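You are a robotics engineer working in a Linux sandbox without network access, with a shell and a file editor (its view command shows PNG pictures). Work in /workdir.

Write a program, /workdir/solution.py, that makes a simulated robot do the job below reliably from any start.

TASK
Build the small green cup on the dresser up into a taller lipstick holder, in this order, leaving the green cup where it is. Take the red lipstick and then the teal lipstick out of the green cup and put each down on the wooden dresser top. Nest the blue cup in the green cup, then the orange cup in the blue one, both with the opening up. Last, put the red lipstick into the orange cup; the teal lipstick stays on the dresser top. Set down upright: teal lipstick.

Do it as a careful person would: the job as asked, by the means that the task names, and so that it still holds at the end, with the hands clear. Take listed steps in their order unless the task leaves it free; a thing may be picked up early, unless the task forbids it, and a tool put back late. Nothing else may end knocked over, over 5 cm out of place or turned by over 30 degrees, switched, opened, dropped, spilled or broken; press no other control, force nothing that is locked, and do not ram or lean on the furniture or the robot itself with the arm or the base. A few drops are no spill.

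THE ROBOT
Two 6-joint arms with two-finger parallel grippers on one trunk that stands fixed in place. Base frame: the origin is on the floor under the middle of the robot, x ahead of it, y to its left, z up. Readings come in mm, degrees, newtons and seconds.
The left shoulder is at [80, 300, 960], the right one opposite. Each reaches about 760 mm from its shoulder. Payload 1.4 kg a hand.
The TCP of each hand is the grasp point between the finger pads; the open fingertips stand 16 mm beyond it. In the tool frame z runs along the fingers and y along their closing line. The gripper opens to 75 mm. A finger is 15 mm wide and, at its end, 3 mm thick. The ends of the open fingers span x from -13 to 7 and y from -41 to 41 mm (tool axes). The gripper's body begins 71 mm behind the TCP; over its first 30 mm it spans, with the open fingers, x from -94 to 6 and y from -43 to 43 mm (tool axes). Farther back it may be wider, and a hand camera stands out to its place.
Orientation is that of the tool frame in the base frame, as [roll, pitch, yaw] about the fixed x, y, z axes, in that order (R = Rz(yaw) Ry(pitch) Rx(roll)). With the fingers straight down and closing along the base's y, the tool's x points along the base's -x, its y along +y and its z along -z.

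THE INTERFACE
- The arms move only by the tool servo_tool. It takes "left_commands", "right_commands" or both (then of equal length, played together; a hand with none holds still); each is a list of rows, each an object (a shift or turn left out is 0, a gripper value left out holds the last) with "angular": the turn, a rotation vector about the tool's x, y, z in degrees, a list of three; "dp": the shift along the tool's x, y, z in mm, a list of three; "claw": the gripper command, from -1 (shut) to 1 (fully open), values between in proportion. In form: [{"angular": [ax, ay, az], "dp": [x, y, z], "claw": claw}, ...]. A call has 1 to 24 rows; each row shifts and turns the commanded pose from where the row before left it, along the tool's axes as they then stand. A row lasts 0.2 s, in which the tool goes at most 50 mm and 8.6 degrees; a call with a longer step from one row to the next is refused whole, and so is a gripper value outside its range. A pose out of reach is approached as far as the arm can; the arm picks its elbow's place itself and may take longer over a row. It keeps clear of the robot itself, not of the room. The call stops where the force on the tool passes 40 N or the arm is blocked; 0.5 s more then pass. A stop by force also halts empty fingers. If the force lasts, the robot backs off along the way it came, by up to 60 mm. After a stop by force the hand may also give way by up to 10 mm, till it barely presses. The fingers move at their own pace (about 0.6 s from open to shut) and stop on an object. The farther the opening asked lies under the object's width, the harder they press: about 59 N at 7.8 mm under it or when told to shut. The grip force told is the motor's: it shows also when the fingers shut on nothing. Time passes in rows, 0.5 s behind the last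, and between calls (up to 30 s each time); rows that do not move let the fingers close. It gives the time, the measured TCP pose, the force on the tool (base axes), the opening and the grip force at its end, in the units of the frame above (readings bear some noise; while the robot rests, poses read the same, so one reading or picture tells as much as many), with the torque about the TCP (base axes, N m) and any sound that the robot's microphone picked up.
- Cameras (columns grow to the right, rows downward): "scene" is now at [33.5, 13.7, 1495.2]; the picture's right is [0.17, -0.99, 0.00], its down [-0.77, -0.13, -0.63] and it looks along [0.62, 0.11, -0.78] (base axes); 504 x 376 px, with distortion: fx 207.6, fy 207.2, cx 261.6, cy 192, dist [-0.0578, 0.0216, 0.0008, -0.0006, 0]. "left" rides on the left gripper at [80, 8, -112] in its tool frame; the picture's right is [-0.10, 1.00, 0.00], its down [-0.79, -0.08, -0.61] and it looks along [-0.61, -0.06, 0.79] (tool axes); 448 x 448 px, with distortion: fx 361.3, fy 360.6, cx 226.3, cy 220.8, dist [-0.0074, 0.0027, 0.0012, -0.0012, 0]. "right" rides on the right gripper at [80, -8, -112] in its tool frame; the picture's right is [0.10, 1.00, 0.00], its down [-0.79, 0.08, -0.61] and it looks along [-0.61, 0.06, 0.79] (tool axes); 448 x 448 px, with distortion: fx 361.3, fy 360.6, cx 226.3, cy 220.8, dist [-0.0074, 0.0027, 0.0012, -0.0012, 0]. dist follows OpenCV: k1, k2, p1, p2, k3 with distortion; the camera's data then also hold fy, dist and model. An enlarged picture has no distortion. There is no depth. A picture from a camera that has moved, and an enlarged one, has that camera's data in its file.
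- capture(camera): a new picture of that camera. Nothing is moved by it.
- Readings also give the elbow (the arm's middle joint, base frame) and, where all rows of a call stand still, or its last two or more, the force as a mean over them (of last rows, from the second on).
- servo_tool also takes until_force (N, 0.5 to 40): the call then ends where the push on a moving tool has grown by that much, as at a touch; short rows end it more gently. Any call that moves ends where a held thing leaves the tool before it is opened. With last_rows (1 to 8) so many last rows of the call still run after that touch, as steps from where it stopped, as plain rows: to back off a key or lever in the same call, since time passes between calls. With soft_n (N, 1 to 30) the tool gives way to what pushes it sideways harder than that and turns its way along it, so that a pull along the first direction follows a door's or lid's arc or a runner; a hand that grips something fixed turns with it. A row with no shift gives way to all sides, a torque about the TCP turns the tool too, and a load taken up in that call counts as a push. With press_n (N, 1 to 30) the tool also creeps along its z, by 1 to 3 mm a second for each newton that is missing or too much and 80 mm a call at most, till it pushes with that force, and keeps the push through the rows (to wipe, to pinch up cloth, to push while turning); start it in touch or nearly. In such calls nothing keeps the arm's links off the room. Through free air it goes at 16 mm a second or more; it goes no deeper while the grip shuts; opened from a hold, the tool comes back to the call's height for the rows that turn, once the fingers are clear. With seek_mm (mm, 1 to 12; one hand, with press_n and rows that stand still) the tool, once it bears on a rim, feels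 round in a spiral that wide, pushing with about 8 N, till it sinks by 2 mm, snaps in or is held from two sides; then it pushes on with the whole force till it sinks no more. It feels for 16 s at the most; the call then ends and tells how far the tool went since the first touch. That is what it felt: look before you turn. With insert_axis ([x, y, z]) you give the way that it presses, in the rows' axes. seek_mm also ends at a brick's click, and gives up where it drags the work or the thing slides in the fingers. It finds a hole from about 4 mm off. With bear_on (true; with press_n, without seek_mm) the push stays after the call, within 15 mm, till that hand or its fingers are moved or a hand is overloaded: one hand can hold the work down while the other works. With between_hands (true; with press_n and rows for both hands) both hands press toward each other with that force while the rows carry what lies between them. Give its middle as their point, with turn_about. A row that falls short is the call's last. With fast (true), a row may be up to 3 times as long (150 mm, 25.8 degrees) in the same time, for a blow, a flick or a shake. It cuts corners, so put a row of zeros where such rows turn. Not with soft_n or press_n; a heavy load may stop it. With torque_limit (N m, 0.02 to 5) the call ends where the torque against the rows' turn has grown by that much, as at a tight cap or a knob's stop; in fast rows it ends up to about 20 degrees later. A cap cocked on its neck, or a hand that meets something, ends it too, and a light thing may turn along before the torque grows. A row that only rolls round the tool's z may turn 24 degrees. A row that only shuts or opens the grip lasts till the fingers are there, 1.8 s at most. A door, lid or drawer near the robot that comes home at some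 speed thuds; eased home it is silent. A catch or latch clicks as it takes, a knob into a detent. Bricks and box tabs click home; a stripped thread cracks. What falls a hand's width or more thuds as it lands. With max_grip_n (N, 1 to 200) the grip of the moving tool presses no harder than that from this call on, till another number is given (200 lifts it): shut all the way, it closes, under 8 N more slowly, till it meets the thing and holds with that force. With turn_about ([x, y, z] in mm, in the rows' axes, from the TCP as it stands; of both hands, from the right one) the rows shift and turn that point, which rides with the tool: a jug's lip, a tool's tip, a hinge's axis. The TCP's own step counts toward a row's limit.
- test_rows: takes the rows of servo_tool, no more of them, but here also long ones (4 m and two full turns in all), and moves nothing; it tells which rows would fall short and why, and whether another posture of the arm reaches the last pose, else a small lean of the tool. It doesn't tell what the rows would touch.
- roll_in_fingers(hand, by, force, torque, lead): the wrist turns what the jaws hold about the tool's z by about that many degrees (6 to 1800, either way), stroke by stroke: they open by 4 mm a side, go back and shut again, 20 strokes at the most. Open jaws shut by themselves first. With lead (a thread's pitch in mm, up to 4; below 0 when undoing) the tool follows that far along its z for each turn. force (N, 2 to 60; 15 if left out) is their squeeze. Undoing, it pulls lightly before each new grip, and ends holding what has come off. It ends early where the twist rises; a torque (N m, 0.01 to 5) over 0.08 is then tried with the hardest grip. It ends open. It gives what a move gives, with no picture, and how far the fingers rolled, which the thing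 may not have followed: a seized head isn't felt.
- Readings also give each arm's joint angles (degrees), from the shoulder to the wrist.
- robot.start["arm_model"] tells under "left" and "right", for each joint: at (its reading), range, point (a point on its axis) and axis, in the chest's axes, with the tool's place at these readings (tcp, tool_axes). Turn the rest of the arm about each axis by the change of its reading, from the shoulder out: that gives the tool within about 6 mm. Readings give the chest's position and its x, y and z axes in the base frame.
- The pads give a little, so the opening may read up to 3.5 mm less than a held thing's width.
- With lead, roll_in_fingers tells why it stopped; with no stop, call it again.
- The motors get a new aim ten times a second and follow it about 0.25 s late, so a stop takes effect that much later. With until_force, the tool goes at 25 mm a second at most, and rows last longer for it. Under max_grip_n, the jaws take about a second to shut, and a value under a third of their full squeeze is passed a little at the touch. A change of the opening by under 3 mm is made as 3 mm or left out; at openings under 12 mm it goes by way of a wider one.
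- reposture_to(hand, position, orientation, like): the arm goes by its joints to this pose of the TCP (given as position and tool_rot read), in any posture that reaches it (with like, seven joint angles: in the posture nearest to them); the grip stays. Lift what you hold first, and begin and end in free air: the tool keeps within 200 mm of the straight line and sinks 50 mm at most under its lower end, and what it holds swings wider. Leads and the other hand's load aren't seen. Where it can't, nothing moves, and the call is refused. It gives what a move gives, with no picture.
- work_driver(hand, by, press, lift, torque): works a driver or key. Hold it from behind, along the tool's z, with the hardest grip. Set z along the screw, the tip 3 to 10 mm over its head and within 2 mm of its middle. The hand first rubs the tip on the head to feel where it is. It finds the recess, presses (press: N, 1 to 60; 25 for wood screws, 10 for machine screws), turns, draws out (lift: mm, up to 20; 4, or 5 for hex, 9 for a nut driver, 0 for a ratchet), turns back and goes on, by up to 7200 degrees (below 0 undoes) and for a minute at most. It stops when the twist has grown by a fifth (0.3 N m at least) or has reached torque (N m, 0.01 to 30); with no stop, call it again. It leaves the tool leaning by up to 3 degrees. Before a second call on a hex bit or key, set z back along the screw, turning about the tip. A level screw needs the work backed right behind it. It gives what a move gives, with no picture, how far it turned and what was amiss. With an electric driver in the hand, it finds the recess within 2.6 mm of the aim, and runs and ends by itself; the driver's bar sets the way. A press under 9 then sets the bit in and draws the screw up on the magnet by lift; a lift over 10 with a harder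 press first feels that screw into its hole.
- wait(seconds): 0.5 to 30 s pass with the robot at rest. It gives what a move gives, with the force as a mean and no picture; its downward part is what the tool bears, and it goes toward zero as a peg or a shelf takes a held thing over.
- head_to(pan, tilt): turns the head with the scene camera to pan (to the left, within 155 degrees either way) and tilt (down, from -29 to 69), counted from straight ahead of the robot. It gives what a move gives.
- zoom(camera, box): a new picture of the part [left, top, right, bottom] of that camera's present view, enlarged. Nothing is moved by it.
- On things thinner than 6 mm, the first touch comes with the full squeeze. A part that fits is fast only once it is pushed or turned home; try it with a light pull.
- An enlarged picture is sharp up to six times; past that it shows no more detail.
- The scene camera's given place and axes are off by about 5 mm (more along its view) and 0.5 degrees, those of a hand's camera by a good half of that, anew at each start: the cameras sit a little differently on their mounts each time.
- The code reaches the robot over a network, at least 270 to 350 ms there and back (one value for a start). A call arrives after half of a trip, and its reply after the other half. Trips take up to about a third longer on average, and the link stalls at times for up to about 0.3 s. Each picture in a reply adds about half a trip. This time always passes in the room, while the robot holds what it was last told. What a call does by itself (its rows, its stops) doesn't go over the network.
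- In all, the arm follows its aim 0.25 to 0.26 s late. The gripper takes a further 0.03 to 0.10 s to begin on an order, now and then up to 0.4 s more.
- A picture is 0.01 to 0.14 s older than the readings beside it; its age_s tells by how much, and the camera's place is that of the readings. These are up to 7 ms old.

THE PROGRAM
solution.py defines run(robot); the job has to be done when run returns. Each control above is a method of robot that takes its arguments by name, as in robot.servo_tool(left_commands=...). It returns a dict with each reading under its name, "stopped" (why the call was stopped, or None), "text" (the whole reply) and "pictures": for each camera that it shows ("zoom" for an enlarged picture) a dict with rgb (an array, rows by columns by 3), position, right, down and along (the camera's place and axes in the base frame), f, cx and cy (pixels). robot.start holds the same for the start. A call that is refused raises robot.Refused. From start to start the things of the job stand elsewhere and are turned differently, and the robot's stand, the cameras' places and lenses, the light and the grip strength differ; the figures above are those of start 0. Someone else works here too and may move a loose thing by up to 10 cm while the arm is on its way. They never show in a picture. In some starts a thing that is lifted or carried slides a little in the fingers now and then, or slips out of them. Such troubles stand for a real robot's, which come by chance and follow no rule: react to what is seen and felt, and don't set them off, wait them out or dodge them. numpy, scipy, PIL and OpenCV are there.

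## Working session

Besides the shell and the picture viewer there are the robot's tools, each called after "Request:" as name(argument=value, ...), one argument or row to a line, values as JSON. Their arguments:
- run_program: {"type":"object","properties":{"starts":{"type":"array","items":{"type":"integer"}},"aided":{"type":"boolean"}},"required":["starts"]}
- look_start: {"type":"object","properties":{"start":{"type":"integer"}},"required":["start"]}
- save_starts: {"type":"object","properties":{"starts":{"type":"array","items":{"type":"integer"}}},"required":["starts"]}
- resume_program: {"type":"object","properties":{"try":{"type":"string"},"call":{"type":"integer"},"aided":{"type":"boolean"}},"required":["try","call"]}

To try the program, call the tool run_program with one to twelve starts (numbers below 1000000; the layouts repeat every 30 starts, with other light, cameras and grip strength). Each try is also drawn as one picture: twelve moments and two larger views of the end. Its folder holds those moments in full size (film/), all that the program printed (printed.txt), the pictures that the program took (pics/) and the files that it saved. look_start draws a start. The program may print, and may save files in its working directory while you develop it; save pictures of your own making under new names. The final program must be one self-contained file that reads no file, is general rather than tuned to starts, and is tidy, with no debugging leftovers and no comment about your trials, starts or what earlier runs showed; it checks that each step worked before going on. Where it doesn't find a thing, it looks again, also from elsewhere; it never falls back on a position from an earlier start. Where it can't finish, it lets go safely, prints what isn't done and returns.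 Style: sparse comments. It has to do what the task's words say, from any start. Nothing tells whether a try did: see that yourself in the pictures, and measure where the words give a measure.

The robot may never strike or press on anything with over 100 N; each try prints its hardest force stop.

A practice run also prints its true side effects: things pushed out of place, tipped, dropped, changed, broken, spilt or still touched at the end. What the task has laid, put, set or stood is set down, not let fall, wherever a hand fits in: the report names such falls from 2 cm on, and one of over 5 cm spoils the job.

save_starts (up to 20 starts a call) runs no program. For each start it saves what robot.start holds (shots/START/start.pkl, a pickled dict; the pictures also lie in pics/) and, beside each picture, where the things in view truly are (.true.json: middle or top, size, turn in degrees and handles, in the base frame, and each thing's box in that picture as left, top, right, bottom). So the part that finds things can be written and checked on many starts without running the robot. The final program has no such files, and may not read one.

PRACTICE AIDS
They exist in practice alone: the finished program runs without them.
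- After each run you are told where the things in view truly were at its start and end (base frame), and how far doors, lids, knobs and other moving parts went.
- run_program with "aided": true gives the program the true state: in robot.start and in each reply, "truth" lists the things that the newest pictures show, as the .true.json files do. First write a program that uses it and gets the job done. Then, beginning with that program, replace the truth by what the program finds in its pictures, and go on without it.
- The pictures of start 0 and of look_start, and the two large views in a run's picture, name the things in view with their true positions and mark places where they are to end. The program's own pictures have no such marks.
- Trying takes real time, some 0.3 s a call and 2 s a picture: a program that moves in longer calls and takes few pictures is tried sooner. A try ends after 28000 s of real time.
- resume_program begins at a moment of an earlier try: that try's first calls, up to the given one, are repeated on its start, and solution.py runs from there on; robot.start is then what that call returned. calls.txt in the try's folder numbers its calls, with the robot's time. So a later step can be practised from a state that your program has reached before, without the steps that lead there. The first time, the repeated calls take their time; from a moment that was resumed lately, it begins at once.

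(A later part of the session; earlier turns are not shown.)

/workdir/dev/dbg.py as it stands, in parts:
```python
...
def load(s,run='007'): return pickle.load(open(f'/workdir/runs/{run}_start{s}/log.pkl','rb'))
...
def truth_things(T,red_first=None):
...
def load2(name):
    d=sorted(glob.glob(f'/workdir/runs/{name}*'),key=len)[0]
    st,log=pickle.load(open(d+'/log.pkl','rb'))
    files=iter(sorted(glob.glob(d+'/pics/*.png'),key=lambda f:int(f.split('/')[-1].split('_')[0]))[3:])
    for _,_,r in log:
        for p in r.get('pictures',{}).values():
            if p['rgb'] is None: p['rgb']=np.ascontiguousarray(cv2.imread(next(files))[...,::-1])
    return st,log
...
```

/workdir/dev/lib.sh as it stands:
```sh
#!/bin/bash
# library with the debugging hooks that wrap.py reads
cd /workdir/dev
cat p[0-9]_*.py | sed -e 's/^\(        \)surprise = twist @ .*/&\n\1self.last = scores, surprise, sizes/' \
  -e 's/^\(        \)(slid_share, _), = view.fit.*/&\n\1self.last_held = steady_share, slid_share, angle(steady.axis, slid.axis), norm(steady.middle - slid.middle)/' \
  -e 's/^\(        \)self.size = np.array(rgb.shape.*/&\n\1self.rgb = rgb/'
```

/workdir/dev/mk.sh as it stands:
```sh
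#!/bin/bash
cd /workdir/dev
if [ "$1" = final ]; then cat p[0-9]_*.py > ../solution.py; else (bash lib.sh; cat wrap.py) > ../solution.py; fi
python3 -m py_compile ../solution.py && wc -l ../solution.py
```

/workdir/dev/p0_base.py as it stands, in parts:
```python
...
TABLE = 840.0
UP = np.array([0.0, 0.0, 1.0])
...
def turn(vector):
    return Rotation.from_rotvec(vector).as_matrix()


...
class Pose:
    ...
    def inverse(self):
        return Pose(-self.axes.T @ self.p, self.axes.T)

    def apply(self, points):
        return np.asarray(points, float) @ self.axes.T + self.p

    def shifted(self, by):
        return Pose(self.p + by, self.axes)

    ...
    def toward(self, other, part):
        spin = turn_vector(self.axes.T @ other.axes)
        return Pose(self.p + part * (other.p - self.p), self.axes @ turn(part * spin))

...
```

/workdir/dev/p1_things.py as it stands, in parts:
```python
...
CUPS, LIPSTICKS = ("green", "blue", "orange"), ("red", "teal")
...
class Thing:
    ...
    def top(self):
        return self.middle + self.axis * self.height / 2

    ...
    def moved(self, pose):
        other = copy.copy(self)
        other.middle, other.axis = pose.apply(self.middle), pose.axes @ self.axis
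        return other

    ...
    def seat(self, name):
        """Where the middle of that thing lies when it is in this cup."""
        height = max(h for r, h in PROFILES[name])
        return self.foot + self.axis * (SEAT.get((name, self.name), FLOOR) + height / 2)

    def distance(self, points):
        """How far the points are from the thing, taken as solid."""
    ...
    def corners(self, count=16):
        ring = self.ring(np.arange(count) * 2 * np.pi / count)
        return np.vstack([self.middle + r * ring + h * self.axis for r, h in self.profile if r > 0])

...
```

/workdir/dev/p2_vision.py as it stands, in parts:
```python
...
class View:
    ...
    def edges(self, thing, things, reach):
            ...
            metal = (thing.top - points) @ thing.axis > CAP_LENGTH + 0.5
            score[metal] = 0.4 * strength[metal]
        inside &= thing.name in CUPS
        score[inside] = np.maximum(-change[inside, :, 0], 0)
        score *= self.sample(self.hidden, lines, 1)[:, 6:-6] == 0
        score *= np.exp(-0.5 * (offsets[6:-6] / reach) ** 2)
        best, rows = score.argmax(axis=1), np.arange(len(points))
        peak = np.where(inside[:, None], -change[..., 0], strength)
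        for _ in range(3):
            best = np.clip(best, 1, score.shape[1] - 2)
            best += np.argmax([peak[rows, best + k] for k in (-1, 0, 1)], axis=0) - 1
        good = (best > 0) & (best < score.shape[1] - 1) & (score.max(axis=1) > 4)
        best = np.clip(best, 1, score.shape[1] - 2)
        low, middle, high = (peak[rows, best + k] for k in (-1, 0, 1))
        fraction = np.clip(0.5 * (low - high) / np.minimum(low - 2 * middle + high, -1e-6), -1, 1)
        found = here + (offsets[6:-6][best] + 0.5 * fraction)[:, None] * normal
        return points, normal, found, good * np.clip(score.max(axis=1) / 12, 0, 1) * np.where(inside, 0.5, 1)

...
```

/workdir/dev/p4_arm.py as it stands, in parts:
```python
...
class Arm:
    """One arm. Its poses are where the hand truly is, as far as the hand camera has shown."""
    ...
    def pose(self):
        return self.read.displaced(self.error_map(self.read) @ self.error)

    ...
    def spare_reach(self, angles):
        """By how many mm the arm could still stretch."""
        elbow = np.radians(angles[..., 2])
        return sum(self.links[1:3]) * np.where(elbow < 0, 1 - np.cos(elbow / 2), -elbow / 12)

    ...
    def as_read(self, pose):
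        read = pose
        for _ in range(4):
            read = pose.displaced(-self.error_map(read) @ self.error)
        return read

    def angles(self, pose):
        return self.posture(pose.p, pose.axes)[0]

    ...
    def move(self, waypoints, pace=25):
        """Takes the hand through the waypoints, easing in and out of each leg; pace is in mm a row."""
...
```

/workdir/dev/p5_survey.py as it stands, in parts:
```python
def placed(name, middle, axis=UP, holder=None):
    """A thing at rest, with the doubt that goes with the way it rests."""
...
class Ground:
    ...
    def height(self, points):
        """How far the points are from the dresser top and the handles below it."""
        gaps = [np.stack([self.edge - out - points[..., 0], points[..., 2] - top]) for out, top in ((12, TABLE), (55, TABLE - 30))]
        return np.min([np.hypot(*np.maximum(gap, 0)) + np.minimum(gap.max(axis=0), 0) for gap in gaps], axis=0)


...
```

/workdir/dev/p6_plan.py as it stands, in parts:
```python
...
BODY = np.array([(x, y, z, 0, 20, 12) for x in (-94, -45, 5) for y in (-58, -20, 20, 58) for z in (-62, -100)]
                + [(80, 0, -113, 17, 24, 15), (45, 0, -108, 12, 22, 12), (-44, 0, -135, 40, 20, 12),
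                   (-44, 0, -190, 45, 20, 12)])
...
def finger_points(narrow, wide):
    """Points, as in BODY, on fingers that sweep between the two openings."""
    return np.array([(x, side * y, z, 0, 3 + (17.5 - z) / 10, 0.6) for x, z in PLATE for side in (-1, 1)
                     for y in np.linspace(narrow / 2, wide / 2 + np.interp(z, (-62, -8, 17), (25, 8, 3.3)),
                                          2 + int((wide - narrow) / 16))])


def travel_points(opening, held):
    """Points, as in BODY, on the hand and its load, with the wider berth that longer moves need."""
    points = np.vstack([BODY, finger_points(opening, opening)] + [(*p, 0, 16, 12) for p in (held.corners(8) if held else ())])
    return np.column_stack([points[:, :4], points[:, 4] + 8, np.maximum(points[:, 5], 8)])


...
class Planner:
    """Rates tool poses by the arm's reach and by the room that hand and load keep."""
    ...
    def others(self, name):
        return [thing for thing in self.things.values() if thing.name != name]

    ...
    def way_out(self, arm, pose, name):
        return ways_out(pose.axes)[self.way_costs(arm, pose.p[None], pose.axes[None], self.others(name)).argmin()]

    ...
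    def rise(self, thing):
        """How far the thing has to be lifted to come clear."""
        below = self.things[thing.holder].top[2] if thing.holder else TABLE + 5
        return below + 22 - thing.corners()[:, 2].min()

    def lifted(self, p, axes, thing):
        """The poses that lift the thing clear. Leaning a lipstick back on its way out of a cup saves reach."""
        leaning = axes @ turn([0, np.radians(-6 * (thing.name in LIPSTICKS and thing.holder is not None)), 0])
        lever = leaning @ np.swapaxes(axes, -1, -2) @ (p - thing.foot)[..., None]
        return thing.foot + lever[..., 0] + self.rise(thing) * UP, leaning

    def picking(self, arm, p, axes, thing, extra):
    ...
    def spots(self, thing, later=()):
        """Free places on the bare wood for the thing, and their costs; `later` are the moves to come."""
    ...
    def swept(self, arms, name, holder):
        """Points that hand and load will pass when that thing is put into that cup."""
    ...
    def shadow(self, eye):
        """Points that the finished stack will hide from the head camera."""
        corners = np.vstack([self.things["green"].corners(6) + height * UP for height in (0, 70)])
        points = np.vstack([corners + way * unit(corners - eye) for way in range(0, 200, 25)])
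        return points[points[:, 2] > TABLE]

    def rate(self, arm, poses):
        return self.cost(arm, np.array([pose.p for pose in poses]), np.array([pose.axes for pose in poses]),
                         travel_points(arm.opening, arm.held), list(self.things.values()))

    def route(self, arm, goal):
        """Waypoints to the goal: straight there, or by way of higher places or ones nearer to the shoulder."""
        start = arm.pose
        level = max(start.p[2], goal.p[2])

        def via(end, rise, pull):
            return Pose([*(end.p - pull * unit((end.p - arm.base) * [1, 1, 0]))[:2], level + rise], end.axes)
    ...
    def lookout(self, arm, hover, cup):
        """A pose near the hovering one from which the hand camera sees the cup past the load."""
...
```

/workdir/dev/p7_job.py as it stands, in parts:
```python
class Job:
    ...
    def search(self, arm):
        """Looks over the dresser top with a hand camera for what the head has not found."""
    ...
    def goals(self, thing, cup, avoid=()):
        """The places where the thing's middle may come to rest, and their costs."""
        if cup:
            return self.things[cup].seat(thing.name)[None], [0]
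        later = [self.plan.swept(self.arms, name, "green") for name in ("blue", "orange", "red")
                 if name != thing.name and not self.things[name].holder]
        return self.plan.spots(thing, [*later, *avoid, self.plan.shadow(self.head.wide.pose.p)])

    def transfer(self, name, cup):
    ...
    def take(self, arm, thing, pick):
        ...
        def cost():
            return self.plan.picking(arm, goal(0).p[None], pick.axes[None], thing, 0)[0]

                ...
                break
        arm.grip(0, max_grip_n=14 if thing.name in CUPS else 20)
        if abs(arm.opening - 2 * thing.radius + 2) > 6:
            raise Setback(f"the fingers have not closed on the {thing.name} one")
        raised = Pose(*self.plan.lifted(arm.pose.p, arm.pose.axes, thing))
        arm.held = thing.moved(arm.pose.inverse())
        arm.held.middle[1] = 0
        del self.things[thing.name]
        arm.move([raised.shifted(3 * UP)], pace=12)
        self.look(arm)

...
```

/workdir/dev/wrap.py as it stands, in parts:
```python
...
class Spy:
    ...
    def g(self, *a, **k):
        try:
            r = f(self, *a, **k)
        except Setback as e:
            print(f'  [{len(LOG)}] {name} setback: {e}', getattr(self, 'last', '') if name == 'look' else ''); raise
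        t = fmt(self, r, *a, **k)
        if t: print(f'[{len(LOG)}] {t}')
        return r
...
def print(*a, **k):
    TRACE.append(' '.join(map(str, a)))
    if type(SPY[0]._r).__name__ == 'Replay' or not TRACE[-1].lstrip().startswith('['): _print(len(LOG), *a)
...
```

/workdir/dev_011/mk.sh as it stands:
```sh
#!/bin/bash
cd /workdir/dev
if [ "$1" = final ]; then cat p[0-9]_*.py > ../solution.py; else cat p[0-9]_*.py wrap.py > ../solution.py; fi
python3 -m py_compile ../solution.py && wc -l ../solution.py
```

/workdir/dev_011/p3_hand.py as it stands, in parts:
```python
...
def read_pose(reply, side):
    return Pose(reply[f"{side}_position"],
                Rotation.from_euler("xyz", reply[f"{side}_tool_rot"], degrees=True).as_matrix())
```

View /workdir/pics/z.png

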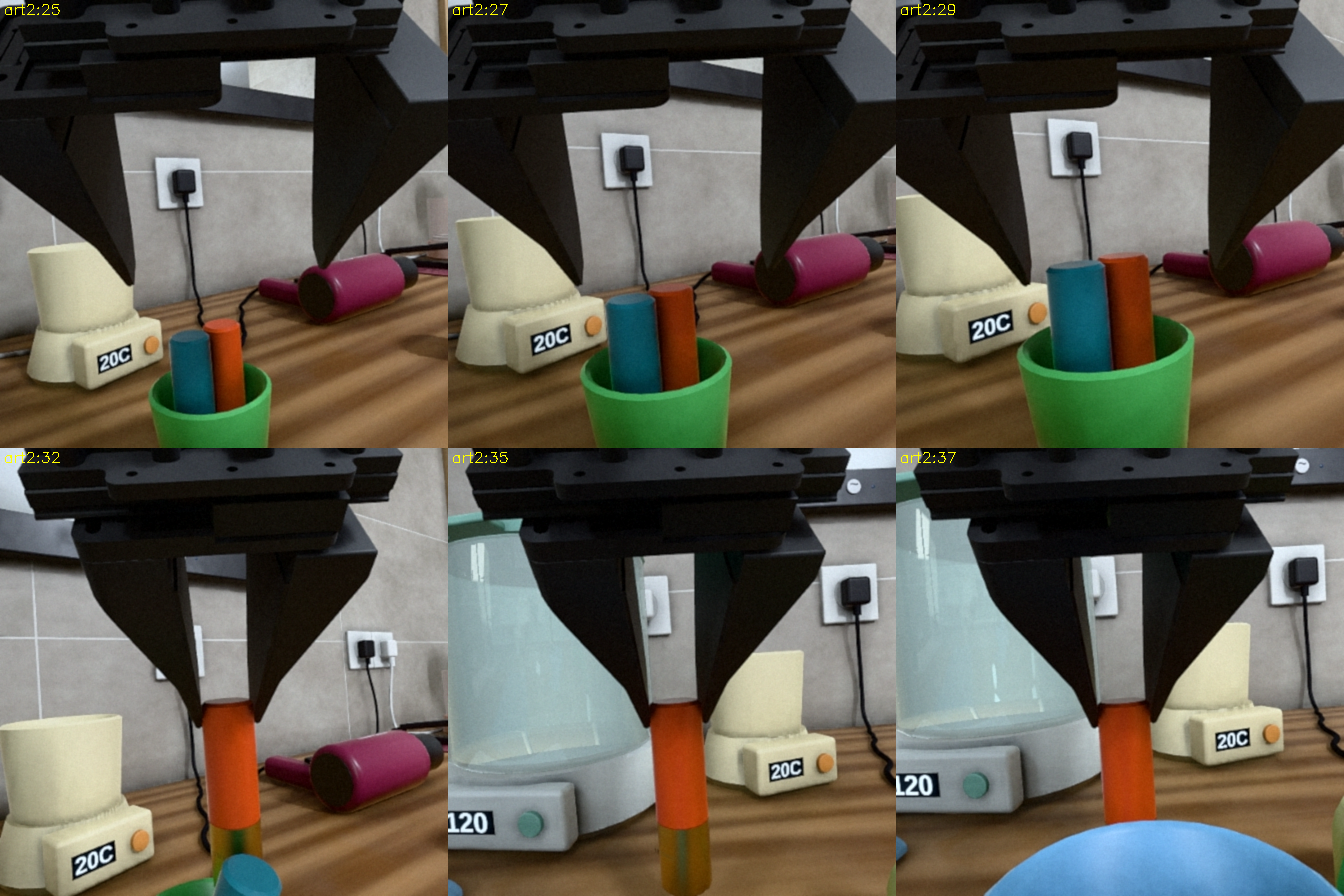

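```bash
cd /workdir/dev; python3 - <<'EOF'
from dbg import *
st,log=load2('022_start2')
for n in (28,29,30,31,32):
    name,kw,r=log[n-1]
    print(n,name,{k:r.get(k) for k in ('clock','left_position','left_tool_rot','left_force','left_opening','left_grip_force')})
    if n==31: print([np.round(x['dp'],1).tolist()+np.round(x['angular'],1).tolist() for x in kw['left_commands']])
EOF
cd ../runs; for d in */; do n=${d##*start}; n=${n%/}; if [ $((n % 30)) = 2 ] && [ -f $d/trace.txt ]; then echo $d; grep -m1 "survey" $d/trace.txt | cut -c1-220; grep -m1 -B1 "took red" $d/trace.txt | cut -c1-220; grep "survey" $d/trace.txt | sed -n 2p | cut -c1-220; fi; done
```

```text
28 servo_tool {'clock': 58.1, 'left_position': [662.1, 130.7, 923.6], 'left_tool_rot': [-175.9, 49.2, 153.0], 'left_force': [-7.8, 3.2, -1.5], 'left_opening': 75.1, 'left_grip_force': 0.0}
29 capture {'clock': None, 'left_position': None, 'left_tool_rot': None, 'left_force': None, 'left_opening': None, 'left_grip_force': None}
30 servo_tool {'clock': 63.6, 'left_position': [662.2, 130.7, 923.0], 'left_tool_rot': [-175.7, 48.9, 153.2], 'left_force': [1.5, -0.2, 1.2], 'left_opening': 20.3, 'left_grip_force': 16.8}
31 servo_tool {'clock': 66.1, 'left_position': [652.8, 134.4, 978.9], 'left_tool_rot': [-174.6, 53.3, 153.9], 'left_force': [0.1, -0.3, -1.9], 'left_opening': 20.3, 'left_grip_force': 17.1}
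[[-5.6, -1.4, -8.6, 0.1, -0.6, -0.1], [-7.8, -0.1, -5.7, 0.3, -1.3, 0.1], [-7.7, 0.9, -8.7, -0.1, -1.0, -0.1], [-8.0, -0.6, -8.2, 0.0, -1.0, 0.0], [-8.1, -0.6, -8.0, 0.0, -1.0, 0.0], [-8.3, -0.6, -7.9, 0.0, -1.0, 0.0], [-5.5, -0.5, -5.5, 0.0, -0.6, -0.0], [-2.2, -0.3, -2.3, 0.0, -0.2, -0.0]]
32 capture {'clock': None, 'left_position': None, 'left_tool_rot': None, 'left_force': None, 'left_opening': None, 'left_grip_force': None}
012_start2/
[9] survey green:None[651.4, 148.4, 864.6]/0/0.84 blue:None[563.2, 260.5, 869.3]/0/1.03 orange:None[615.8, -113.9, 864.0]/0/1.01 teal:green[647.9, 159.3, 883.4]/0/0.98 red:green[651.8, 136.2, 883.4]/0/0.99
013_start3002/
[8] survey green:None[667.7, 136.3, 864.6]/0/0.83 blue:None[577.7, 247.6, 869.1]/0/1.02 orange:None[633.7, -126.4, 864.1]/0/1.02 teal:green[663.4, 147.3, 883.4]/0/0.95 red:green[667.7, 124.4, 883.3]/0/1.00
[17]   look None [652.0, 133.9, 986.9] az -29 tilt 55 err [0.9, -2.5, 2.0] held [27.8, 0.3, 33.6] lean 5.2 [0.61, 0.72, 1.14, 4.27]
[17] took red left [660.9, 128.3, 925.7] az -30 tilt 50 opening 20.2
[33] survey green:None[667.4, 136.1, 864.6]/0/0.95 blue:None[577.5, 247.5, 869.1]/0/1.03 orange:None[633.4, -126.3, 864.0]/0/1.02 teal:green[663.4, 147.3, 883.4]/0/0.98 red:None[675.7, 232.3, 877.3]/0/0.93
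019_start9002/
[9] survey green:None[649.9, 144.9, 865.3]/0/0.86 blue:None[558.9, 255.4, 870.4]/0/0.81 orange:None[618.3, -118.2, 865.5]/0/0.82 teal:green[647.9, 156.3, 883.5]/0/0.90 red:green[652.4, 133.5, 883.3]/0/0.94
[18]   look True [638.2, 140.8, 978.1] az -30 tilt 49 err [-14.0, 8.3, 3.3] sc [0.95] chi 1 n [35.0] held [21.7, 0.0, 33.7] lean 4.7 [0.78, 0.75, 1.34, 1.76]
[18] took red left [646.2, 137.1, 926.4] az -30 tilt 45 opening 20.4
[36] survey green:None[648.7, 141.3, 865.1]/0/0.96 blue:None[558.8, 255.3, 870.5]/0/0.95 orange:None[618.0, -118.0, 865.5]/0/0.94 teal:green[643.1, 150.9, 883.2]/0/0.92 red:None[650.6, 256.9, 877.3]/0/0.94
022_start2/
[13] survey green:None[650.5, 148.3, 865.3]/0/0.96 orange:None[613.2, -113.4, 865.4]/0/0.93 teal:green[648.3, 159.6, 883.5]/0/0.90 red:green[652.2, 136.4, 883.4]/0/0.97 blue:None[563.3, 258.7, 870.3]/0/0.91
[32]   look False [635.4, 143.7, 981.1] az -30 tilt 54 err [-16.9, 9.5, 2.6] sc [0.0] chi 0 n [29.0] held [27.0, 0.1, 33.0] lean 4.4 [0.76, 0.7, 0.68, 3.45]
[32] took red left [645.3, 140.3, 925.8] az -30 tilt 50 opening 20.3
[23] survey green:None[650.3, 148.3, 865.3]/0/0.96 blue:None[561.1, 260.2, 870.5]/0/0.98 orange:None[613.4, -113.5, 865.4]/0/0.94 teal:green[648.2, 159.5, 883.5]/0/0.93 red:green[652.1, 136.4, 883.4]/0/0.95
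```

View /workdir/runs/022_start2/film.png

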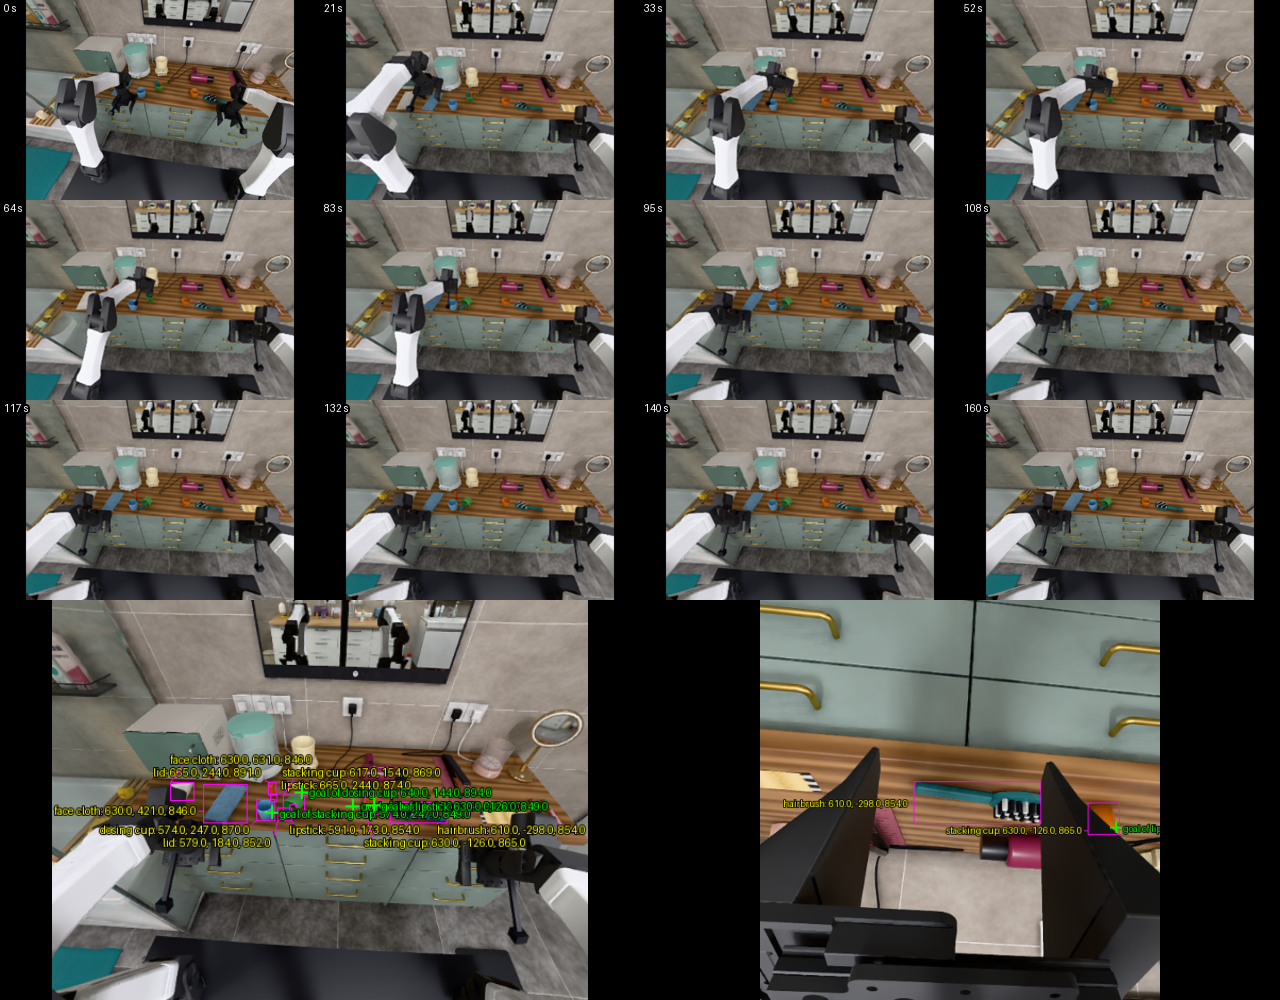

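```bash
cd /workdir; ls runs/022_start2/film; python3 - <<'EOF'
import cv2, glob, numpy as np, sys
sys.path.insert(0,'/workdir/dev')
fs=sorted(glob.glob('/workdir/runs/022_start2/film/*.png'))
ims=[]
for f in fs[3:6]:
    im=cv2.imread(f); h,w=im.shape[:2]; print(f,im.shape)
    c=im[int(h*0.33):int(h*0.58), int(w*0.38):int(w*0.56)]
    ims.append(cv2.resize(c,(450,450),interpolation=cv2.INTER_CUBIC))
cv2.imwrite('/workdir/pics/z.png',np.hstack(ims))
EOF
```

```text
00_0s.png
01_21s.png
02_33s.png
03_52s.png
04_64s.png
05_83s.png
06_95s.png
07_108s.png
08_117s.png
09_132s.png
10_140s.png
11_160s.png
/workdir/runs/022_start2/film/03_52s.png (400, 640, 3)
/workdir/runs/022_start2/film/04_64s.png (400, 640, 3)
/workdir/runs/022_start2/film/05_83s.png (400, 640, 3)
```

View /workdir/pics/z.png

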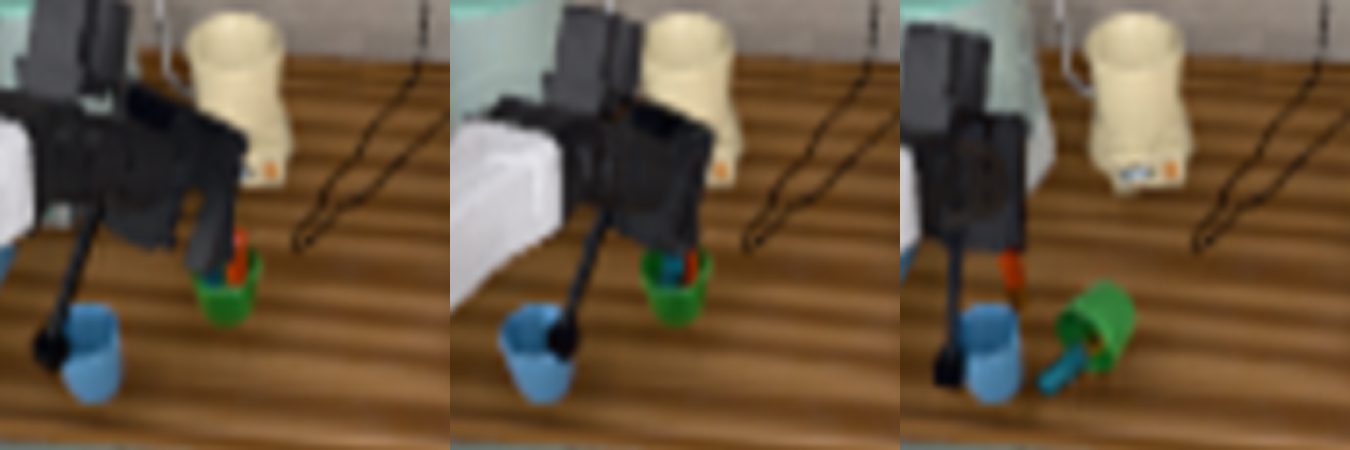

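```bash
cd /workdir/dev; python3 - <<'EOF'
from dbg import *
st,log=load2('022_start2')
r=log[30][2]; P=read_pose(r,'left').shifted(np.array([-16.9,9.5,2.6]))
held=Thing('red',[27,0.1,33],P.axes.T@UP)
print('start foot',P.apply(held.foot).round())
for n in (33,34):
    for row in log[n-1][1]['left_commands']:
        P=P@Pose(row['dp'],turn(np.radians(row['angular'])))
        print(n,P.apply(held.foot).round(),end='; ')
    print(log[n-1][2]['left_position'])
EOF
```

```text
start foot [644. 137. 903.]
33 [640. 137. 897.]; 33 [637. 138. 897.]; 33 [633. 139. 899.]; 33 [628. 140. 900.]; 33 [624. 142. 901.]; 33 [619. 143. 903.]; 33 [614. 144. 904.]; 33 [608. 146. 906.]; 33 [603. 148. 907.]; 33 [597. 149. 909.]; 33 [591. 151. 911.]; 33 [585. 153. 912.]; 33 [579. 154. 914.]; 33 [572. 156. 916.]; 33 [567. 157. 918.]; 33 [565. 158. 918.]; 33 [567. 163. 907.]; 33 [573. 169. 906.]; 33 [579. 178. 906.]; 33 [586. 186. 906.]; 33 [592. 193. 905.]; 33 [597. 200. 905.]; 33 [602. 207. 905.]; 33 [607. 213. 905.]; [619.4, 203.8, 996.0]
34 [612. 219. 904.]; 34 [616. 224. 904.]; 34 [620. 229. 904.]; 34 [624. 234. 904.]; 34 [627. 238. 904.]; 34 [631. 243. 904.]; 34 [634. 247. 903.]; 34 [637. 251. 903.]; 34 [640. 254. 903.]; 34 [642. 258. 903.]; 34 [644. 260. 903.]; 34 [645. 261. 903.]; 34 [645. 261. 903.]; 34 [646. 261. 910.]; 34 [646. 261. 904.]; 34 [646. 261. 897.]; 34 [646. 261. 889.]; 34 [646. 261. 881.]; 34 [646. 261. 871.]; 34 [645. 261. 859.]; 34 [644. 262. 854.]; [659.9, 249.7, 946.6]
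```

```bash
cd /workdir/dev
python3 - <<'EOF'
def sub(path, old, new):
    s = open(path).read(); assert s.count(old) == 1, (path, old, s.count(old)); open(path, 'w').write(s.replace(old, new))
sub('p6_plan.py', '''        """How far the thing has to be lifted to come clear."""
        below = self.things[thing.holder].top[2] if thing.holder else TABLE + 5
        return below + 22 - thing.corners()[:, 2].min()
''', '''        """How far the thing has to be lifted to come clear of its cup and of what else is in that."""
        tops = [other.top[2] for other in self.others(thing.name)
                if thing.holder and thing.holder in (other.name, other.holder)]
        return max(tops, default=TABLE + 5) + 22 - thing.corners()[:, 2].min()
''')
sub('p6_plan.py', '''        leaning = axes @ turn([0, np.radians(-6 * (thing.name in LIPSTICKS and thing.holder is not None)), 0])
        lever = leaning @ np.swapaxes(axes, -1, -2) @ (p - thing.foot)[..., None]
        return thing.foot + lever[..., 0] + self.rise(thing) * UP, leaning
''', '''        rise = self.rise(thing)
        leaning = axes @ turn([0, -rise / 600 if thing.name in LIPSTICKS and thing.holder else 0, 0])
        lever = leaning @ np.swapaxes(axes, -1, -2) @ (p - thing.foot)[..., None]
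        return thing.foot + lever[..., 0] + rise * UP, leaning
''')
sub('p6_plan.py', '''    def rate(self, arm, poses):
        return self.cost(arm, np.array([pose.p for pose in poses]), np.array([pose.axes for pose in poses]),
                         travel_points(arm.opening, arm.held), list(self.things.values()))
''', '''    def rate(self, arm, poses):
        things = list(self.things.values())
        for thing in self.things.values():
            if arm.held and thing.name in LIPSTICKS and thing.holder:
                # A finger may have shoved it to anywhere in its cup.
                cup = self.things[thing.holder]
                things.append(Thing(cup.name, cup.middle + (thing.top - cup.top) * UP))
        return self.cost(arm, np.array([pose.p for pose in poses]), np.array([pose.axes for pose in poses]),
                         travel_points(arm.opening, arm.held), things)
''')
sub('p7_job.py', '''        arm.move([raised.shifted(3 * UP)], pace=12)
''', '''        for _ in range(3):
            if arm.pose.p[2] < raised.p[2] - 4:
                arm.move([raised.shifted(2 * UP)], pace=12)
''')
EOF
ls -t t*.py | head -20; grep -l "transfer" t*.py; cat t27.py 2>/dev/null | head -40
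```

```text
t45.py
t44.py
t43.py
t42.py
t41.py
t40.py
t39.py
t24.py
t28.py
t38.py
t37.py
t36.py
t35.py
t19.py
t34.py
t32.py
t27.py
t26.py
t33.py
t31.py
t9.py
from t26 import *
ims=[]
for a in sys.argv[1:]:
    name,k,who=a.split(':'); st,S=surveys(name); i,wide,zs=next(s for s in S if s[0]==int(k))
    R=Fake(wide,zs); h=Head(R,colour_cast(st['pictures']['scene']['rgb']))
    fit0=View.fit; seen=[]
    def fit(v,things,others=(),*a,**k):
        m0=things[0].middle.copy(),things[0].lean
        r=fit0(v,things,others,*a,**k); t=things[0]
        if t.name==who and R.pans==1 and len(seen)<6:
            seen.append(1); txt=f'{t.holder} {t.lean:.0f} sh {r[0][0]:.2f} n{r[0][1]} ov {v.overlap(t,others):.2f}'; print(m0[0].round(),round(m0[1]),t.middle.round(),txt)
            ims.append(draw(v,[t],2,crop=(300,300),text=txt))
        return r
    View.fit=fit; h.survey(PROFILES,{}); View.fit=fit0
sheet(ims,6)
```

```bash
cd /workdir/dev; cat t9.py | head -50; sed -n 50,80p dbg.py; ls ../shots | head -40 | tr '\n' ' '; nproc
```

```text
from dbg import *
import time,json
from multiprocessing import Pool
exec(open('t7.py').read().split('ims=[]')[0].split('import time')[1])
def azt(P): z = P.axes[:, 2]; return f'{P.p.round().astype(int).tolist()} a{np.degrees(np.arctan2(z[1], z[0])):.0f} t{np.degrees(np.arccos(-z[2])):.0f}'
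log,T,moves,st=load(23); _,g=Head(Fake(log)).survey({})
def gaps(pl,arm,poses,held,skip=None):
    pts=np.vstack([BODY]+[(*p,0,0,0) for p in (held.corners(16) if held else ())])
    W=np.array([P.apply(pts[:,:3]) for P in poses])
    G=np.min([t.distance(W)-pts[:,3] for t in pl.others(skip)]+[pl.ground.height(W)-pts[:,3]],axis=0)
    return G
def one(s):
    st=pickle.load(open(f'/workdir/shots/{s}/start.pkl','rb'))
    T=json.load(open(f'/workdir/shots/{s}/pics/000_scene.true.json'))['things']
    class R: start=st
    arms=[Arm(R,'left'),Arm(R,'right')]
    th=truth_things(T)
    th['red'].holder=th['teal'].holder='green'
    top=[t for t in T if 'drawer' in t['name']][0]['handles'][0][0]+21
    g.edge=top; g.room[:]=200; X=g.places[...,0]; g.bare=np.clip(np.minimum(X-top,760-X),0,None)
    pl=Planner(th,g); t=time.time(); out=[]
    for n,c in (('red',None),('teal',None),('blue','green'),('orange','blue'),('red','orange')):
        if c: m,e=th[c].seat(n)[None],[0]
        else: m,e=pl.spots(th[n],[pl.swept(arms,k,'green') for k in ('blue','orange','red') if k!=n and not th[k].holder])
        cost,arm,pick,put=pl.transfer(arms,th[n],m,e,c)
        w=pl.way_out(arm,pick,n); g1=gaps(pl,arm,[pick.shifted(b*w) for b in range(0,76,5)],None,n).min()
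        h=th[n].moved(pick.inverse()); up=Pose(*pl.lifted(pick.p,pick.axes,th[n])); del th[n]
        arm.held=h; arm.opening=2*h.radius; arm.read=arm.as_read(up)
        goal=put.shifted(30*UP) if not c else pl.lookout(arm,put.shifted(((th[c].top-th[c].seat(n))[2]+h.height/2+18)*UP),th[c])
        path=[arm.pose]+pl.route(arm,goal); poses=[a.toward(b,k) for a,b in zip(path,path[1:]) for k in np.linspace(0,1,30)]
        poses=[P for P in poses if norm(P.p-path[0].p)>25]
        g2=gaps(pl,arm,poses,h).min() if poses else 99; el=min(arm.spare_reach(arm.angles(P)) for P in poses+path)
        arm.held=None; arm.opening=75
        th[n]=placed(n,put.apply(h.middle),UP,c)
        w2=pl.way_out(arm,put,n); g3=gaps(pl,arm,[put.shifted(b*w2) for b in range(0,61,5)],None,n).min()
        out.append(f'{n[0]} {cost:.1f} {arm.side[0]} {azt(pick).split("] ")[1]}>{azt(up).split(" t")[1]} w{np.degrees(np.arcsin(w[2])):.0f} g{g1:.0f},{g2:.0f},{g3:.0f} e{el:.0f}')
    return f'{s} '+' | '.join(o for o in out if float(o.split()[1])>0.75 or int(o.split('e')[-1])<24)
with Pool(2) as p: print('\n'.join(p.map(one,[int(a) for a in sys.argv[1:]] or range(30))))
    replay=True
    class Refused(Exception): pass
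    class End(BaseException): pass
    def __init__(s,name,upto=10**9): s.start,s.log=load2(name); s.n=0; s.upto=upto
    def __getattr__(s,name):
        def call(**kw):
            if s.n>=min(len(s.log),s.upto) or s.log[s.n][0]!=name: raise Replay.End(f'diverged at {s.n+1} {name}')
            s.n+=1; return s.log[s.n-1][2]
        return call
import json
def pic(run,n):
    f=glob.glob(f'/workdir/runs/{run}*/pics/{n:03d}_*.png')[0]
    d=json.load(open(f[:-4]+'.json')); d['rgb']=np.ascontiguousarray(cv2.imread(f)[...,::-1]); return d
def unflat(d):
    if d is None: return None
    t=Thing(d['name'],d['middle'],d['axis']); t.doubt=d['doubt']; t.holder=d['holder']; return t
def looks(name): return pickle.load(open(f'/workdir/runs/{name}/looks.pkl','rb'))
0 1 10 100 101 102 103 104 105 106 107 108 109 11 110 111 112 113 114 115 116 117 118 119 12 120 121 122 123 124 125 126 127 128 129 13 130 131 132 133 2
```

```bash
cd /workdir/dev; cat > t46.py <<'EOF'
from dbg import *
from multiprocessing import Pool
def azt(P): z = P.axes[:, 2]; return f'a{np.degrees(np.arctan2(z[1], z[0])):.0f} t{np.degrees(np.arccos(-z[2])):.0f}'
class G(Ground):
    def __init__(g, edge):
        x, y, z = (low + g.CELL * np.arange(n) for low, n in zip(g.LOW, (110, 230, 44)))
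        pts = np.stack(np.meshgrid(x, y, z, indexing="ij"), axis=-1); g.places = pts[:, :, 0]
        g.edge = edge; g.room = np.full(pts.shape[:3], 200.); X = g.places[..., 0]; g.bare = np.clip(np.minimum(X - edge, edge + 240 - X), 0, None)
def gaps(pl,poses,held,skip=None,extra=()):
    pts=np.vstack([BODY]+[(*p,0,0,0) for p in (held.corners(16) if held else ())])
    W=np.array([P.apply(pts[:,:3]) for P in poses])
    return np.min([t.distance(W)-pts[:,3] for t in [*pl.others(skip),*extra]]+[pl.ground.height(W)-pts[:,3]],axis=0)
def one(s):
    st=pickle.load(open(f'/workdir/shots/{s}/start.pkl','rb'))
    T=json.load(open(f'/workdir/shots/{s}/pics/000_scene.true.json'))['things']
    class R: start=st
    arms=[Arm(R,'left'),Arm(R,'right')]
    th=truth_things(T); th['red'].holder=th['teal'].holder='green'
    pl=Planner(th,G([t for t in T if 'drawer' in t['name']][0]['handles'][0][0]+21),[]); out=[]
    for n,c in (('red',None),('teal',None),('blue','green'),('orange','blue'),('red','orange'))[:STEPS]:
        if c: m,e=th[c].seat(n)[None],[0]
        else: m,e=pl.spots(th[n],[pl.swept(arms,k,'green') for k in ('blue','orange','red') if k!=n and not th[k].holder])
        cost,arm,pick,put=pl.transfer(arms,th[n],m,e,c)
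        w=pl.way_out(arm,pick,n); g1=gaps(pl,[pick.shifted(b*w) for b in range(0,76,5)],None,n).min()
        fg=min(t.distance(pick.apply(finger_points(2*th[n].radius,75)[:,:3])).min() for t in pl.others(n))
        h=th[n].moved(pick.inverse()); up=Pose(*pl.lifted(pick.p,pick.axes,th[n])); del th[n]
        arm.held=h; arm.opening=2*h.radius; arm.read=arm.as_read(up)
        goal=put.shifted(30*UP) if not c else pl.lookout(arm,put.shifted(((th[c].top-th[c].seat(n))[2]+h.height/2+18)*UP),th[c])
        path=[arm.pose]+pl.route(arm,goal); poses=[a.toward(b,k) for a,b in zip(path,path[1:]) for k in np.linspace(0,1,30)]
        halo=[Thing('green',th['green'].middle+30*UP)] if n=='red' and not c else []
        g2=gaps(pl,poses,h,extra=halo).min(); el=min(arm.spare_reach(arm.angles(P)) for P in poses+path)
        arm.held=None; arm.opening=75
        th[n]=placed(n,put.apply(h.middle),UP,c)
        out.append(f'{n[0]} {cost:.1f} {arm.side[0]} {azt(pick)}>{azt(up).split()[1]} finger{fg:.0f} g{g1:.0f},{g2:.0f} e{el:.0f} w{len(path)-1}')
    return f'{s} '+' | '.join(out)
STEPS=int(sys.argv[1])
with Pool(2) as p: print('\n'.join(p.map(one,[int(a) for a in sys.argv[2:]] or range(30))))
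EOF
time python3 t46.py 1
```

```text
0 r 1.2 l a-30 t65>t74 finger0 g30,19 e38 w2
1 r 0.4 l a-68 t60>t69 finger2 g48,20 e41 w2
2 r 3.0 l a-30 t50>t59 finger-1 g30,20 e32 w2
3 r 0.3 l a-52 t45>t54 finger4 g24,21 e31 w2
4 r 0.2 l a-45 t45>t54 finger3 g52,20 e37 w2
5 r 0.5 r a7 t40>t49 finger4 g51,20 e34 w2
6 r 0.8 l a-83 t45>t54 finger2 g22,20 e26 w2
7 r 0.3 r a23 t50>t59 finger4 g72,21 e37 w2
8 r 0.5 r a52 t65>t74 finger4 g30,21 e55 w2
9 r 0.4 r a45 t65>t74 finger3 g30,20 e57 w2
10 r 0.5 l a30 t40>t49 finger3 g50,20 e33 w2
11 r 0.2 l a-30 t50>t59 finger3 g71,20 e49 w2
12 r 0.3 r a7 t55>t64 finger3 g69,20 e43 w2
13 r 0.4 l a-38 t65>t74 finger3 g30,21 e55 w2
14 r 0.7 l a-38 t65>t74 finger2 g30,21 e61 w2
15 r 0.4 r a37 t55>t64 finger3 g56,21 e55 w2
16 r 0.5 l a-60 t65>t74 finger2 g27,20 e41 w2
17 r 0.4 l a-15 t55>t64 finger4 g56,20 e40 w2
18 r 1.1 r a45 t55>t64 finger3 g48,20 e48 w2
19 r 0.3 r a30 t45>t54 finger4 g74,20 e37 w2
20 r 0.3 l a7 t45>t54 finger3 g74,20 e35 w2
21 r 0.3 l a-15 t50>t59 finger3 g57,21 e47 w2
22 r 0.4 l a-68 t55>t64 finger3 g39,20 e41 w2
23 r 2.1 l a-52 t65>t74 finger0 g16,20 e37 w2
24 r 1.2 l a-30 t65>t74 finger0 g30,20 e46 w2
25 r 0.3 l a-83 t40>t49 finger4 g58,20 e45 w2
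26 r 0.8 l a-38 t45>t54 finger1 g21,21 e36 w2
27 r 0.4 l a-53 t55>t64 finger3 g37,20 e40 w2
28 r 0.3 r a23 t60>t69 finger6 g24,20 e55 w2
29 r 1.1 r a45 t55>t64 finger3 g48,21 e35 w2
real	0m22.477s
user	0m43.288s
sys	0m0.538s
```

```bash
cd /workdir/dev; time python3 t46.py 5 | python3 -c "
import sys,re
for l in sys.stdin:
    s,rest=l.strip().split(' ',1)
    parts=rest.split(' | ')[1:]
    def bad(p):
        m=re.search(r'(\S+) (\S+) .*finger(-?\d+) g(-?\d+),(-?\d+) e(-?\d+)',p); return float(m[2])>0.9 or int(m[3])<5 or int(m[4])<17 or int(m[5])<16 or int(m[6])<22
    print(s,' | '.join(p for p in parts if bad(p)))
"
```

```text
0 r 5.3 l a23 t75>t75 finger2 g9,9 e14 w3
1 
2 
3 
4 
5 
6 
7 
8 
9 
10 
11 
12 r 0.4 r a60 t65>t65 finger8 g13,14 e36 w3
13 b 1.4 l a-8 t65>t65 finger92 g20,22 e74 w1
14 
15 
16 r 0.5 l a-38 t70>t70 finger4 g17,16 e39 w1
17 
18 
19 
20 
21 
22 
23 
24 
25 r 0.1 r a68 t65>t65 finger5 g16,19 e40 w3
26 
27 
28 
29 
real	1m7.802s
user	2m9.535s
sys	0m0.448s
```

```bash
cd /workdir/dev; sed -i 's/out.append(f.{n\[0\]} {cost:.1f}/out.append(f\x27{n[0]}{th[n].middle.round().astype(int).tolist()} {cost:.1f}/' t46.py; python3 t46.py 5 0 2| tr '|' '\n'; grep -h "took\|let go\|survey" ../runs/019_start9000/trace.txt | cut -c1-210
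```

```text
0 r[710, 65, 878] 1.2 l a-30 t65>t74 finger0 g30,19 e38 w2 
 t[725, 170, 878] 0.3 l a-15 t65>t71 finger8 g38,21 e51 w2 
 b[649, 127, 895] 0.0 l a-0 t50>t50 finger62 g51,27 e66 w1 
 o[649, 127, 930] 0.0 l a-30 t55>t55 finger87 g63,25 e72 w2 
 r[649, 127, 948] 5.3 l a23 t75>t75 finger2 g9,9 e14 w3
2 r[680, 230, 878] 3.0 l a-30 t50>t59 finger-1 g30,20 e32 w2 
 t[650, 290, 878] 0.4 l a-15 t50>t56 finger8 g41,20 e65 w2 
 b[664, 136, 895] 0.0 l a-8 t55>t55 finger51 g85,27 e118 w1 
 o[664, 136, 930] 0.5 l a-15 t70>t70 finger171 g19,19 e24 w2 
 r[664, 136, 948] 0.0 l a7 t65>t65 finger6 g20,22 e98 w1
[9] survey green:None[650.6, 127.9, 865.4]/0/0.98 blue:None[668.9, 270.2, 870.5]/0/0.95 orange:None[586.4, -37.4, 865.5]/0/0.95 teal:green[640.6, 133.5, 883.7]/0/0.93 red:green[660.9, 122.2, 883.5]/0/0.96
[18] took red left [653.1, 126.7, 911.8] az -30 tilt 65 opening 20.4
[32] let go at [695.0, 35.0, 877.5] in None
[36] survey green:None[650.7, 128.0, 865.3]/0/0.98 blue:None[668.8, 270.1, 870.6]/0/0.95 orange:None[586.4, -37.4, 865.5]/0/0.95 teal:green[640.8, 133.9, 883.2]/0/0.95 red:None[699.6, 30.9, 877.5]/0/0.84
[54] took teal left [632.2, 136.2, 911.6] az -15 tilt 65 opening 20.2
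[66] let go at [740.0, 230.0, 877.5] in None
[70] survey green:None[647.5, 130.1, 865.3]/0/0.99 blue:None[668.7, 270.1, 870.7]/0/0.96 orange:None[586.4, -37.4, 865.5]/0/0.96 teal:None[741.1, 230.9, 877.3]/0/0.80 red:None[699.6, 30.9, 877.5]/0/0.83
[84] took blue left [661.0, 270.1, 896.8] az -0 tilt 50 opening 57.8
[98] let go at [647.3, 130.5, 894.7] in green
[101] survey green:None[650.8, 128.7, 865.3]/0/0.97 blue:green[646.9, 127.8, 897.7]/0/0.98 orange:None[586.5, -37.4, 865.5]/0/0.95 teal:None[741.2, 230.8, 877.3]/0/0.80 red:None[699.6, 30.7, 877.5]/0/0.84
[112] took orange left [579.2, -33.2, 885.9] az -30 tilt 55 opening 54.7
[128] let go at [649.9, 128.9, 929.5] in blue
[130] survey green:None[648.4, 128.8, 865.5]/0/0.97 blue:green[647.8, 128.6, 894.0]/0/0.96 orange:blue[648.1, 128.7, 924.9]/1/0.95 teal:None[741.4, 231.0, 877.1]/0/0.80 red:None[699.1, 30.9, 877.9]/0/0.83
[141] took red left [690.1, 30.9, 906.3] az -0 tilt 65 opening 20.4
[154] let go at [648.9, 128.6, 942.0] in orange
[156] survey green:None[648.6, 128.7, 865.4]/0/0.97 blue:green[646.6, 128.2, 894.9]/1/0.88 orange:blue[646.3, 128.2, 926.3]/0/0.95 teal:None[741.6, 230.9, 876.9]/0/0.81 red:orange[649.4, 127.6, 942.2]/0/0.97
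```

```bash
cd /workdir/dev
python3 - <<'EOF'
def sub(path, old, new):
    s = open(path).read(); assert s.count(old) == 1, (path, old, s.count(old)); open(path, 'w').write(s.replace(old, new))
sub('p7_job.py', '''        return self.plan.spots(thing, [*later, *avoid, self.plan.shadow(self.head.wide.pose.p)])
''', '''        later.append(self.plan.shadow(self.head.wide.pose.p))
        if thing.name != "teal":
            later.append(self.plan.shadow(self.arms[int(self.things["green"].middle[1] < 0)].base))
        return self.plan.spots(thing, [*later, *avoid])
''')
sub('p6_plan.py', '''        """Points that the finished stack will hide from the head camera."""
''', '''        """Points that will lie behind the finished stack, as seen from the head or a shoulder."""
''')
sub('t46.py', "pl.spots(th[n],[pl.swept(arms,k,'green') for k in ('blue','orange','red') if k!=n and not th[k].holder])",
 "pl.spots(th[n],[pl.swept(arms,k,'green') for k in ('blue','orange','red') if k!=n and not th[k].holder]+[pl.shadow(np.array([33,14,1495.]))]+[pl.shadow(arms[int(th['green'].middle[1]<0)].base)]*(n=='red'))")
EOF
cat > f46.py <<'EOF'
import sys,re
for l in sys.stdin:
    s,rest=l.strip().split(' ',1)
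    parts=rest.split(' | ')
    def bad(p):
        m=re.search(r'(\S+)\] (\S+) .*finger(-?\d+) g(-?\d+),(-?\d+) e(-?\d+)',p); return float(m[2])>0.9 or int(m[3])<5 or int(m[4])<17 or int(m[5])<16 or int(m[6])<22
    print(s,parts[0].split(']')[0]+']',parts[0].split('] ')[1].split()[0],parts[1].split(']')[0]+']',parts[-1].split(']')[0]+']',' | '.join(p for p in parts[1:] if bad(p)))
EOF
python3 t46.py 5 | python3 f46.py
```

```text
0 r[695, 20, 878] 1.2 t[695, 350, 878] r[649, 127, 948] r[649, 127, 948] 0.4 l a-8 t65>t65 finger12 g13,14 e29 w3
1 r[605, 230, 878] 0.5 t[650, -10, 878] r[560, 77, 948] 
2 r[680, 230, 878] 3.0 t[650, 290, 878] r[664, 136, 948] 
3 r[650, 140, 878] 0.3 t[665, -40, 878] r[604, 45, 948] 
4 r[635, 215, 878] 0.3 t[650, 20, 878] r[586, 109, 948] 
5 r[560, -205, 878] 0.5 t[575, 50, 878] r[483, -34, 948] 
6 r[620, 170, 878] 0.9 t[635, -10, 878] r[534, 69, 948] 
7 r[605, -100, 878] 0.4 t[620, 140, 878] r[517, -8, 948] 
8 r[665, -70, 878] 0.5 t[635, 170, 878] r[638, 72, 948] 
9 r[680, -115, 878] 0.5 t[710, 95, 878] r[647, 5, 948] 
10 r[635, 245, 878] 0.7 t[620, 50, 878] r[537, 130, 948] 
11 r[635, 140, 878] 0.3 t[665, -55, 878] r[556, 40, 948] 
12 r[725, -145, 878] 0.6 t[695, 5, 878] r[559, -64, 948] 
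13 r[605, 80, 878] 0.4 t[725, -115, 878] r[688, -8, 948] b[688, -8, 895] 1.4 l a-8 t65>t65 finger92 g20,22 e74 w1
14 r[605, 155, 878] 0.7 t[635, -100, 878] r[692, 24, 948] 
15 r[545, -40, 878] 0.4 t[665, 140, 878] r[625, 51, 948] 
16 r[725, 155, 878] 0.7 t[710, -115, 878] r[657, 59, 948] 
17 r[680, 110, 878] 0.4 t[680, -115, 878] r[643, 20, 948] 
18 r[545, 95, 878] 1.1 t[680, 110, 878] r[618, 15, 948] 
19 r[605, 35, 878] 0.4 t[665, -40, 878] r[530, -94, 948] 
20 r[620, 140, 878] 0.4 t[620, 215, 878] r[573, 47, 948] 
21 r[635, 260, 878] 0.4 t[635, 80, 878] r[557, 150, 948] 
22 r[650, 110, 878] 0.6 t[665, -130, 878] r[575, -27, 948] 
23 r[710, 155, 878] 2.1 t[710, 230, 878] r[683, 59, 948] 
24 r[695, 95, 878] 1.2 t[725, -115, 878] r[657, -19, 948] 
25 r[500, 275, 878] 0.5 t[575, 20, 878] r[501, 102, 948] 
26 r[665, 230, 878] 0.8 t[560, 50, 878] r[657, 126, 948] 
27 r[680, 140, 878] 0.4 t[665, -40, 878] r[618, 50, 948] 
28 r[695, -145, 878] 0.3 t[650, 50, 878] r[669, -44, 948] 
29 r[650, 140, 878] 1.7 t[665, -40, 878] r[573, 45, 948] 
```

```bash
cd /workdir; bash dev/mk.sh; cp solution.py dev/sol_023.py; grep -c INJECT solution.py
```

```text
1518 ../solution.py
0
```

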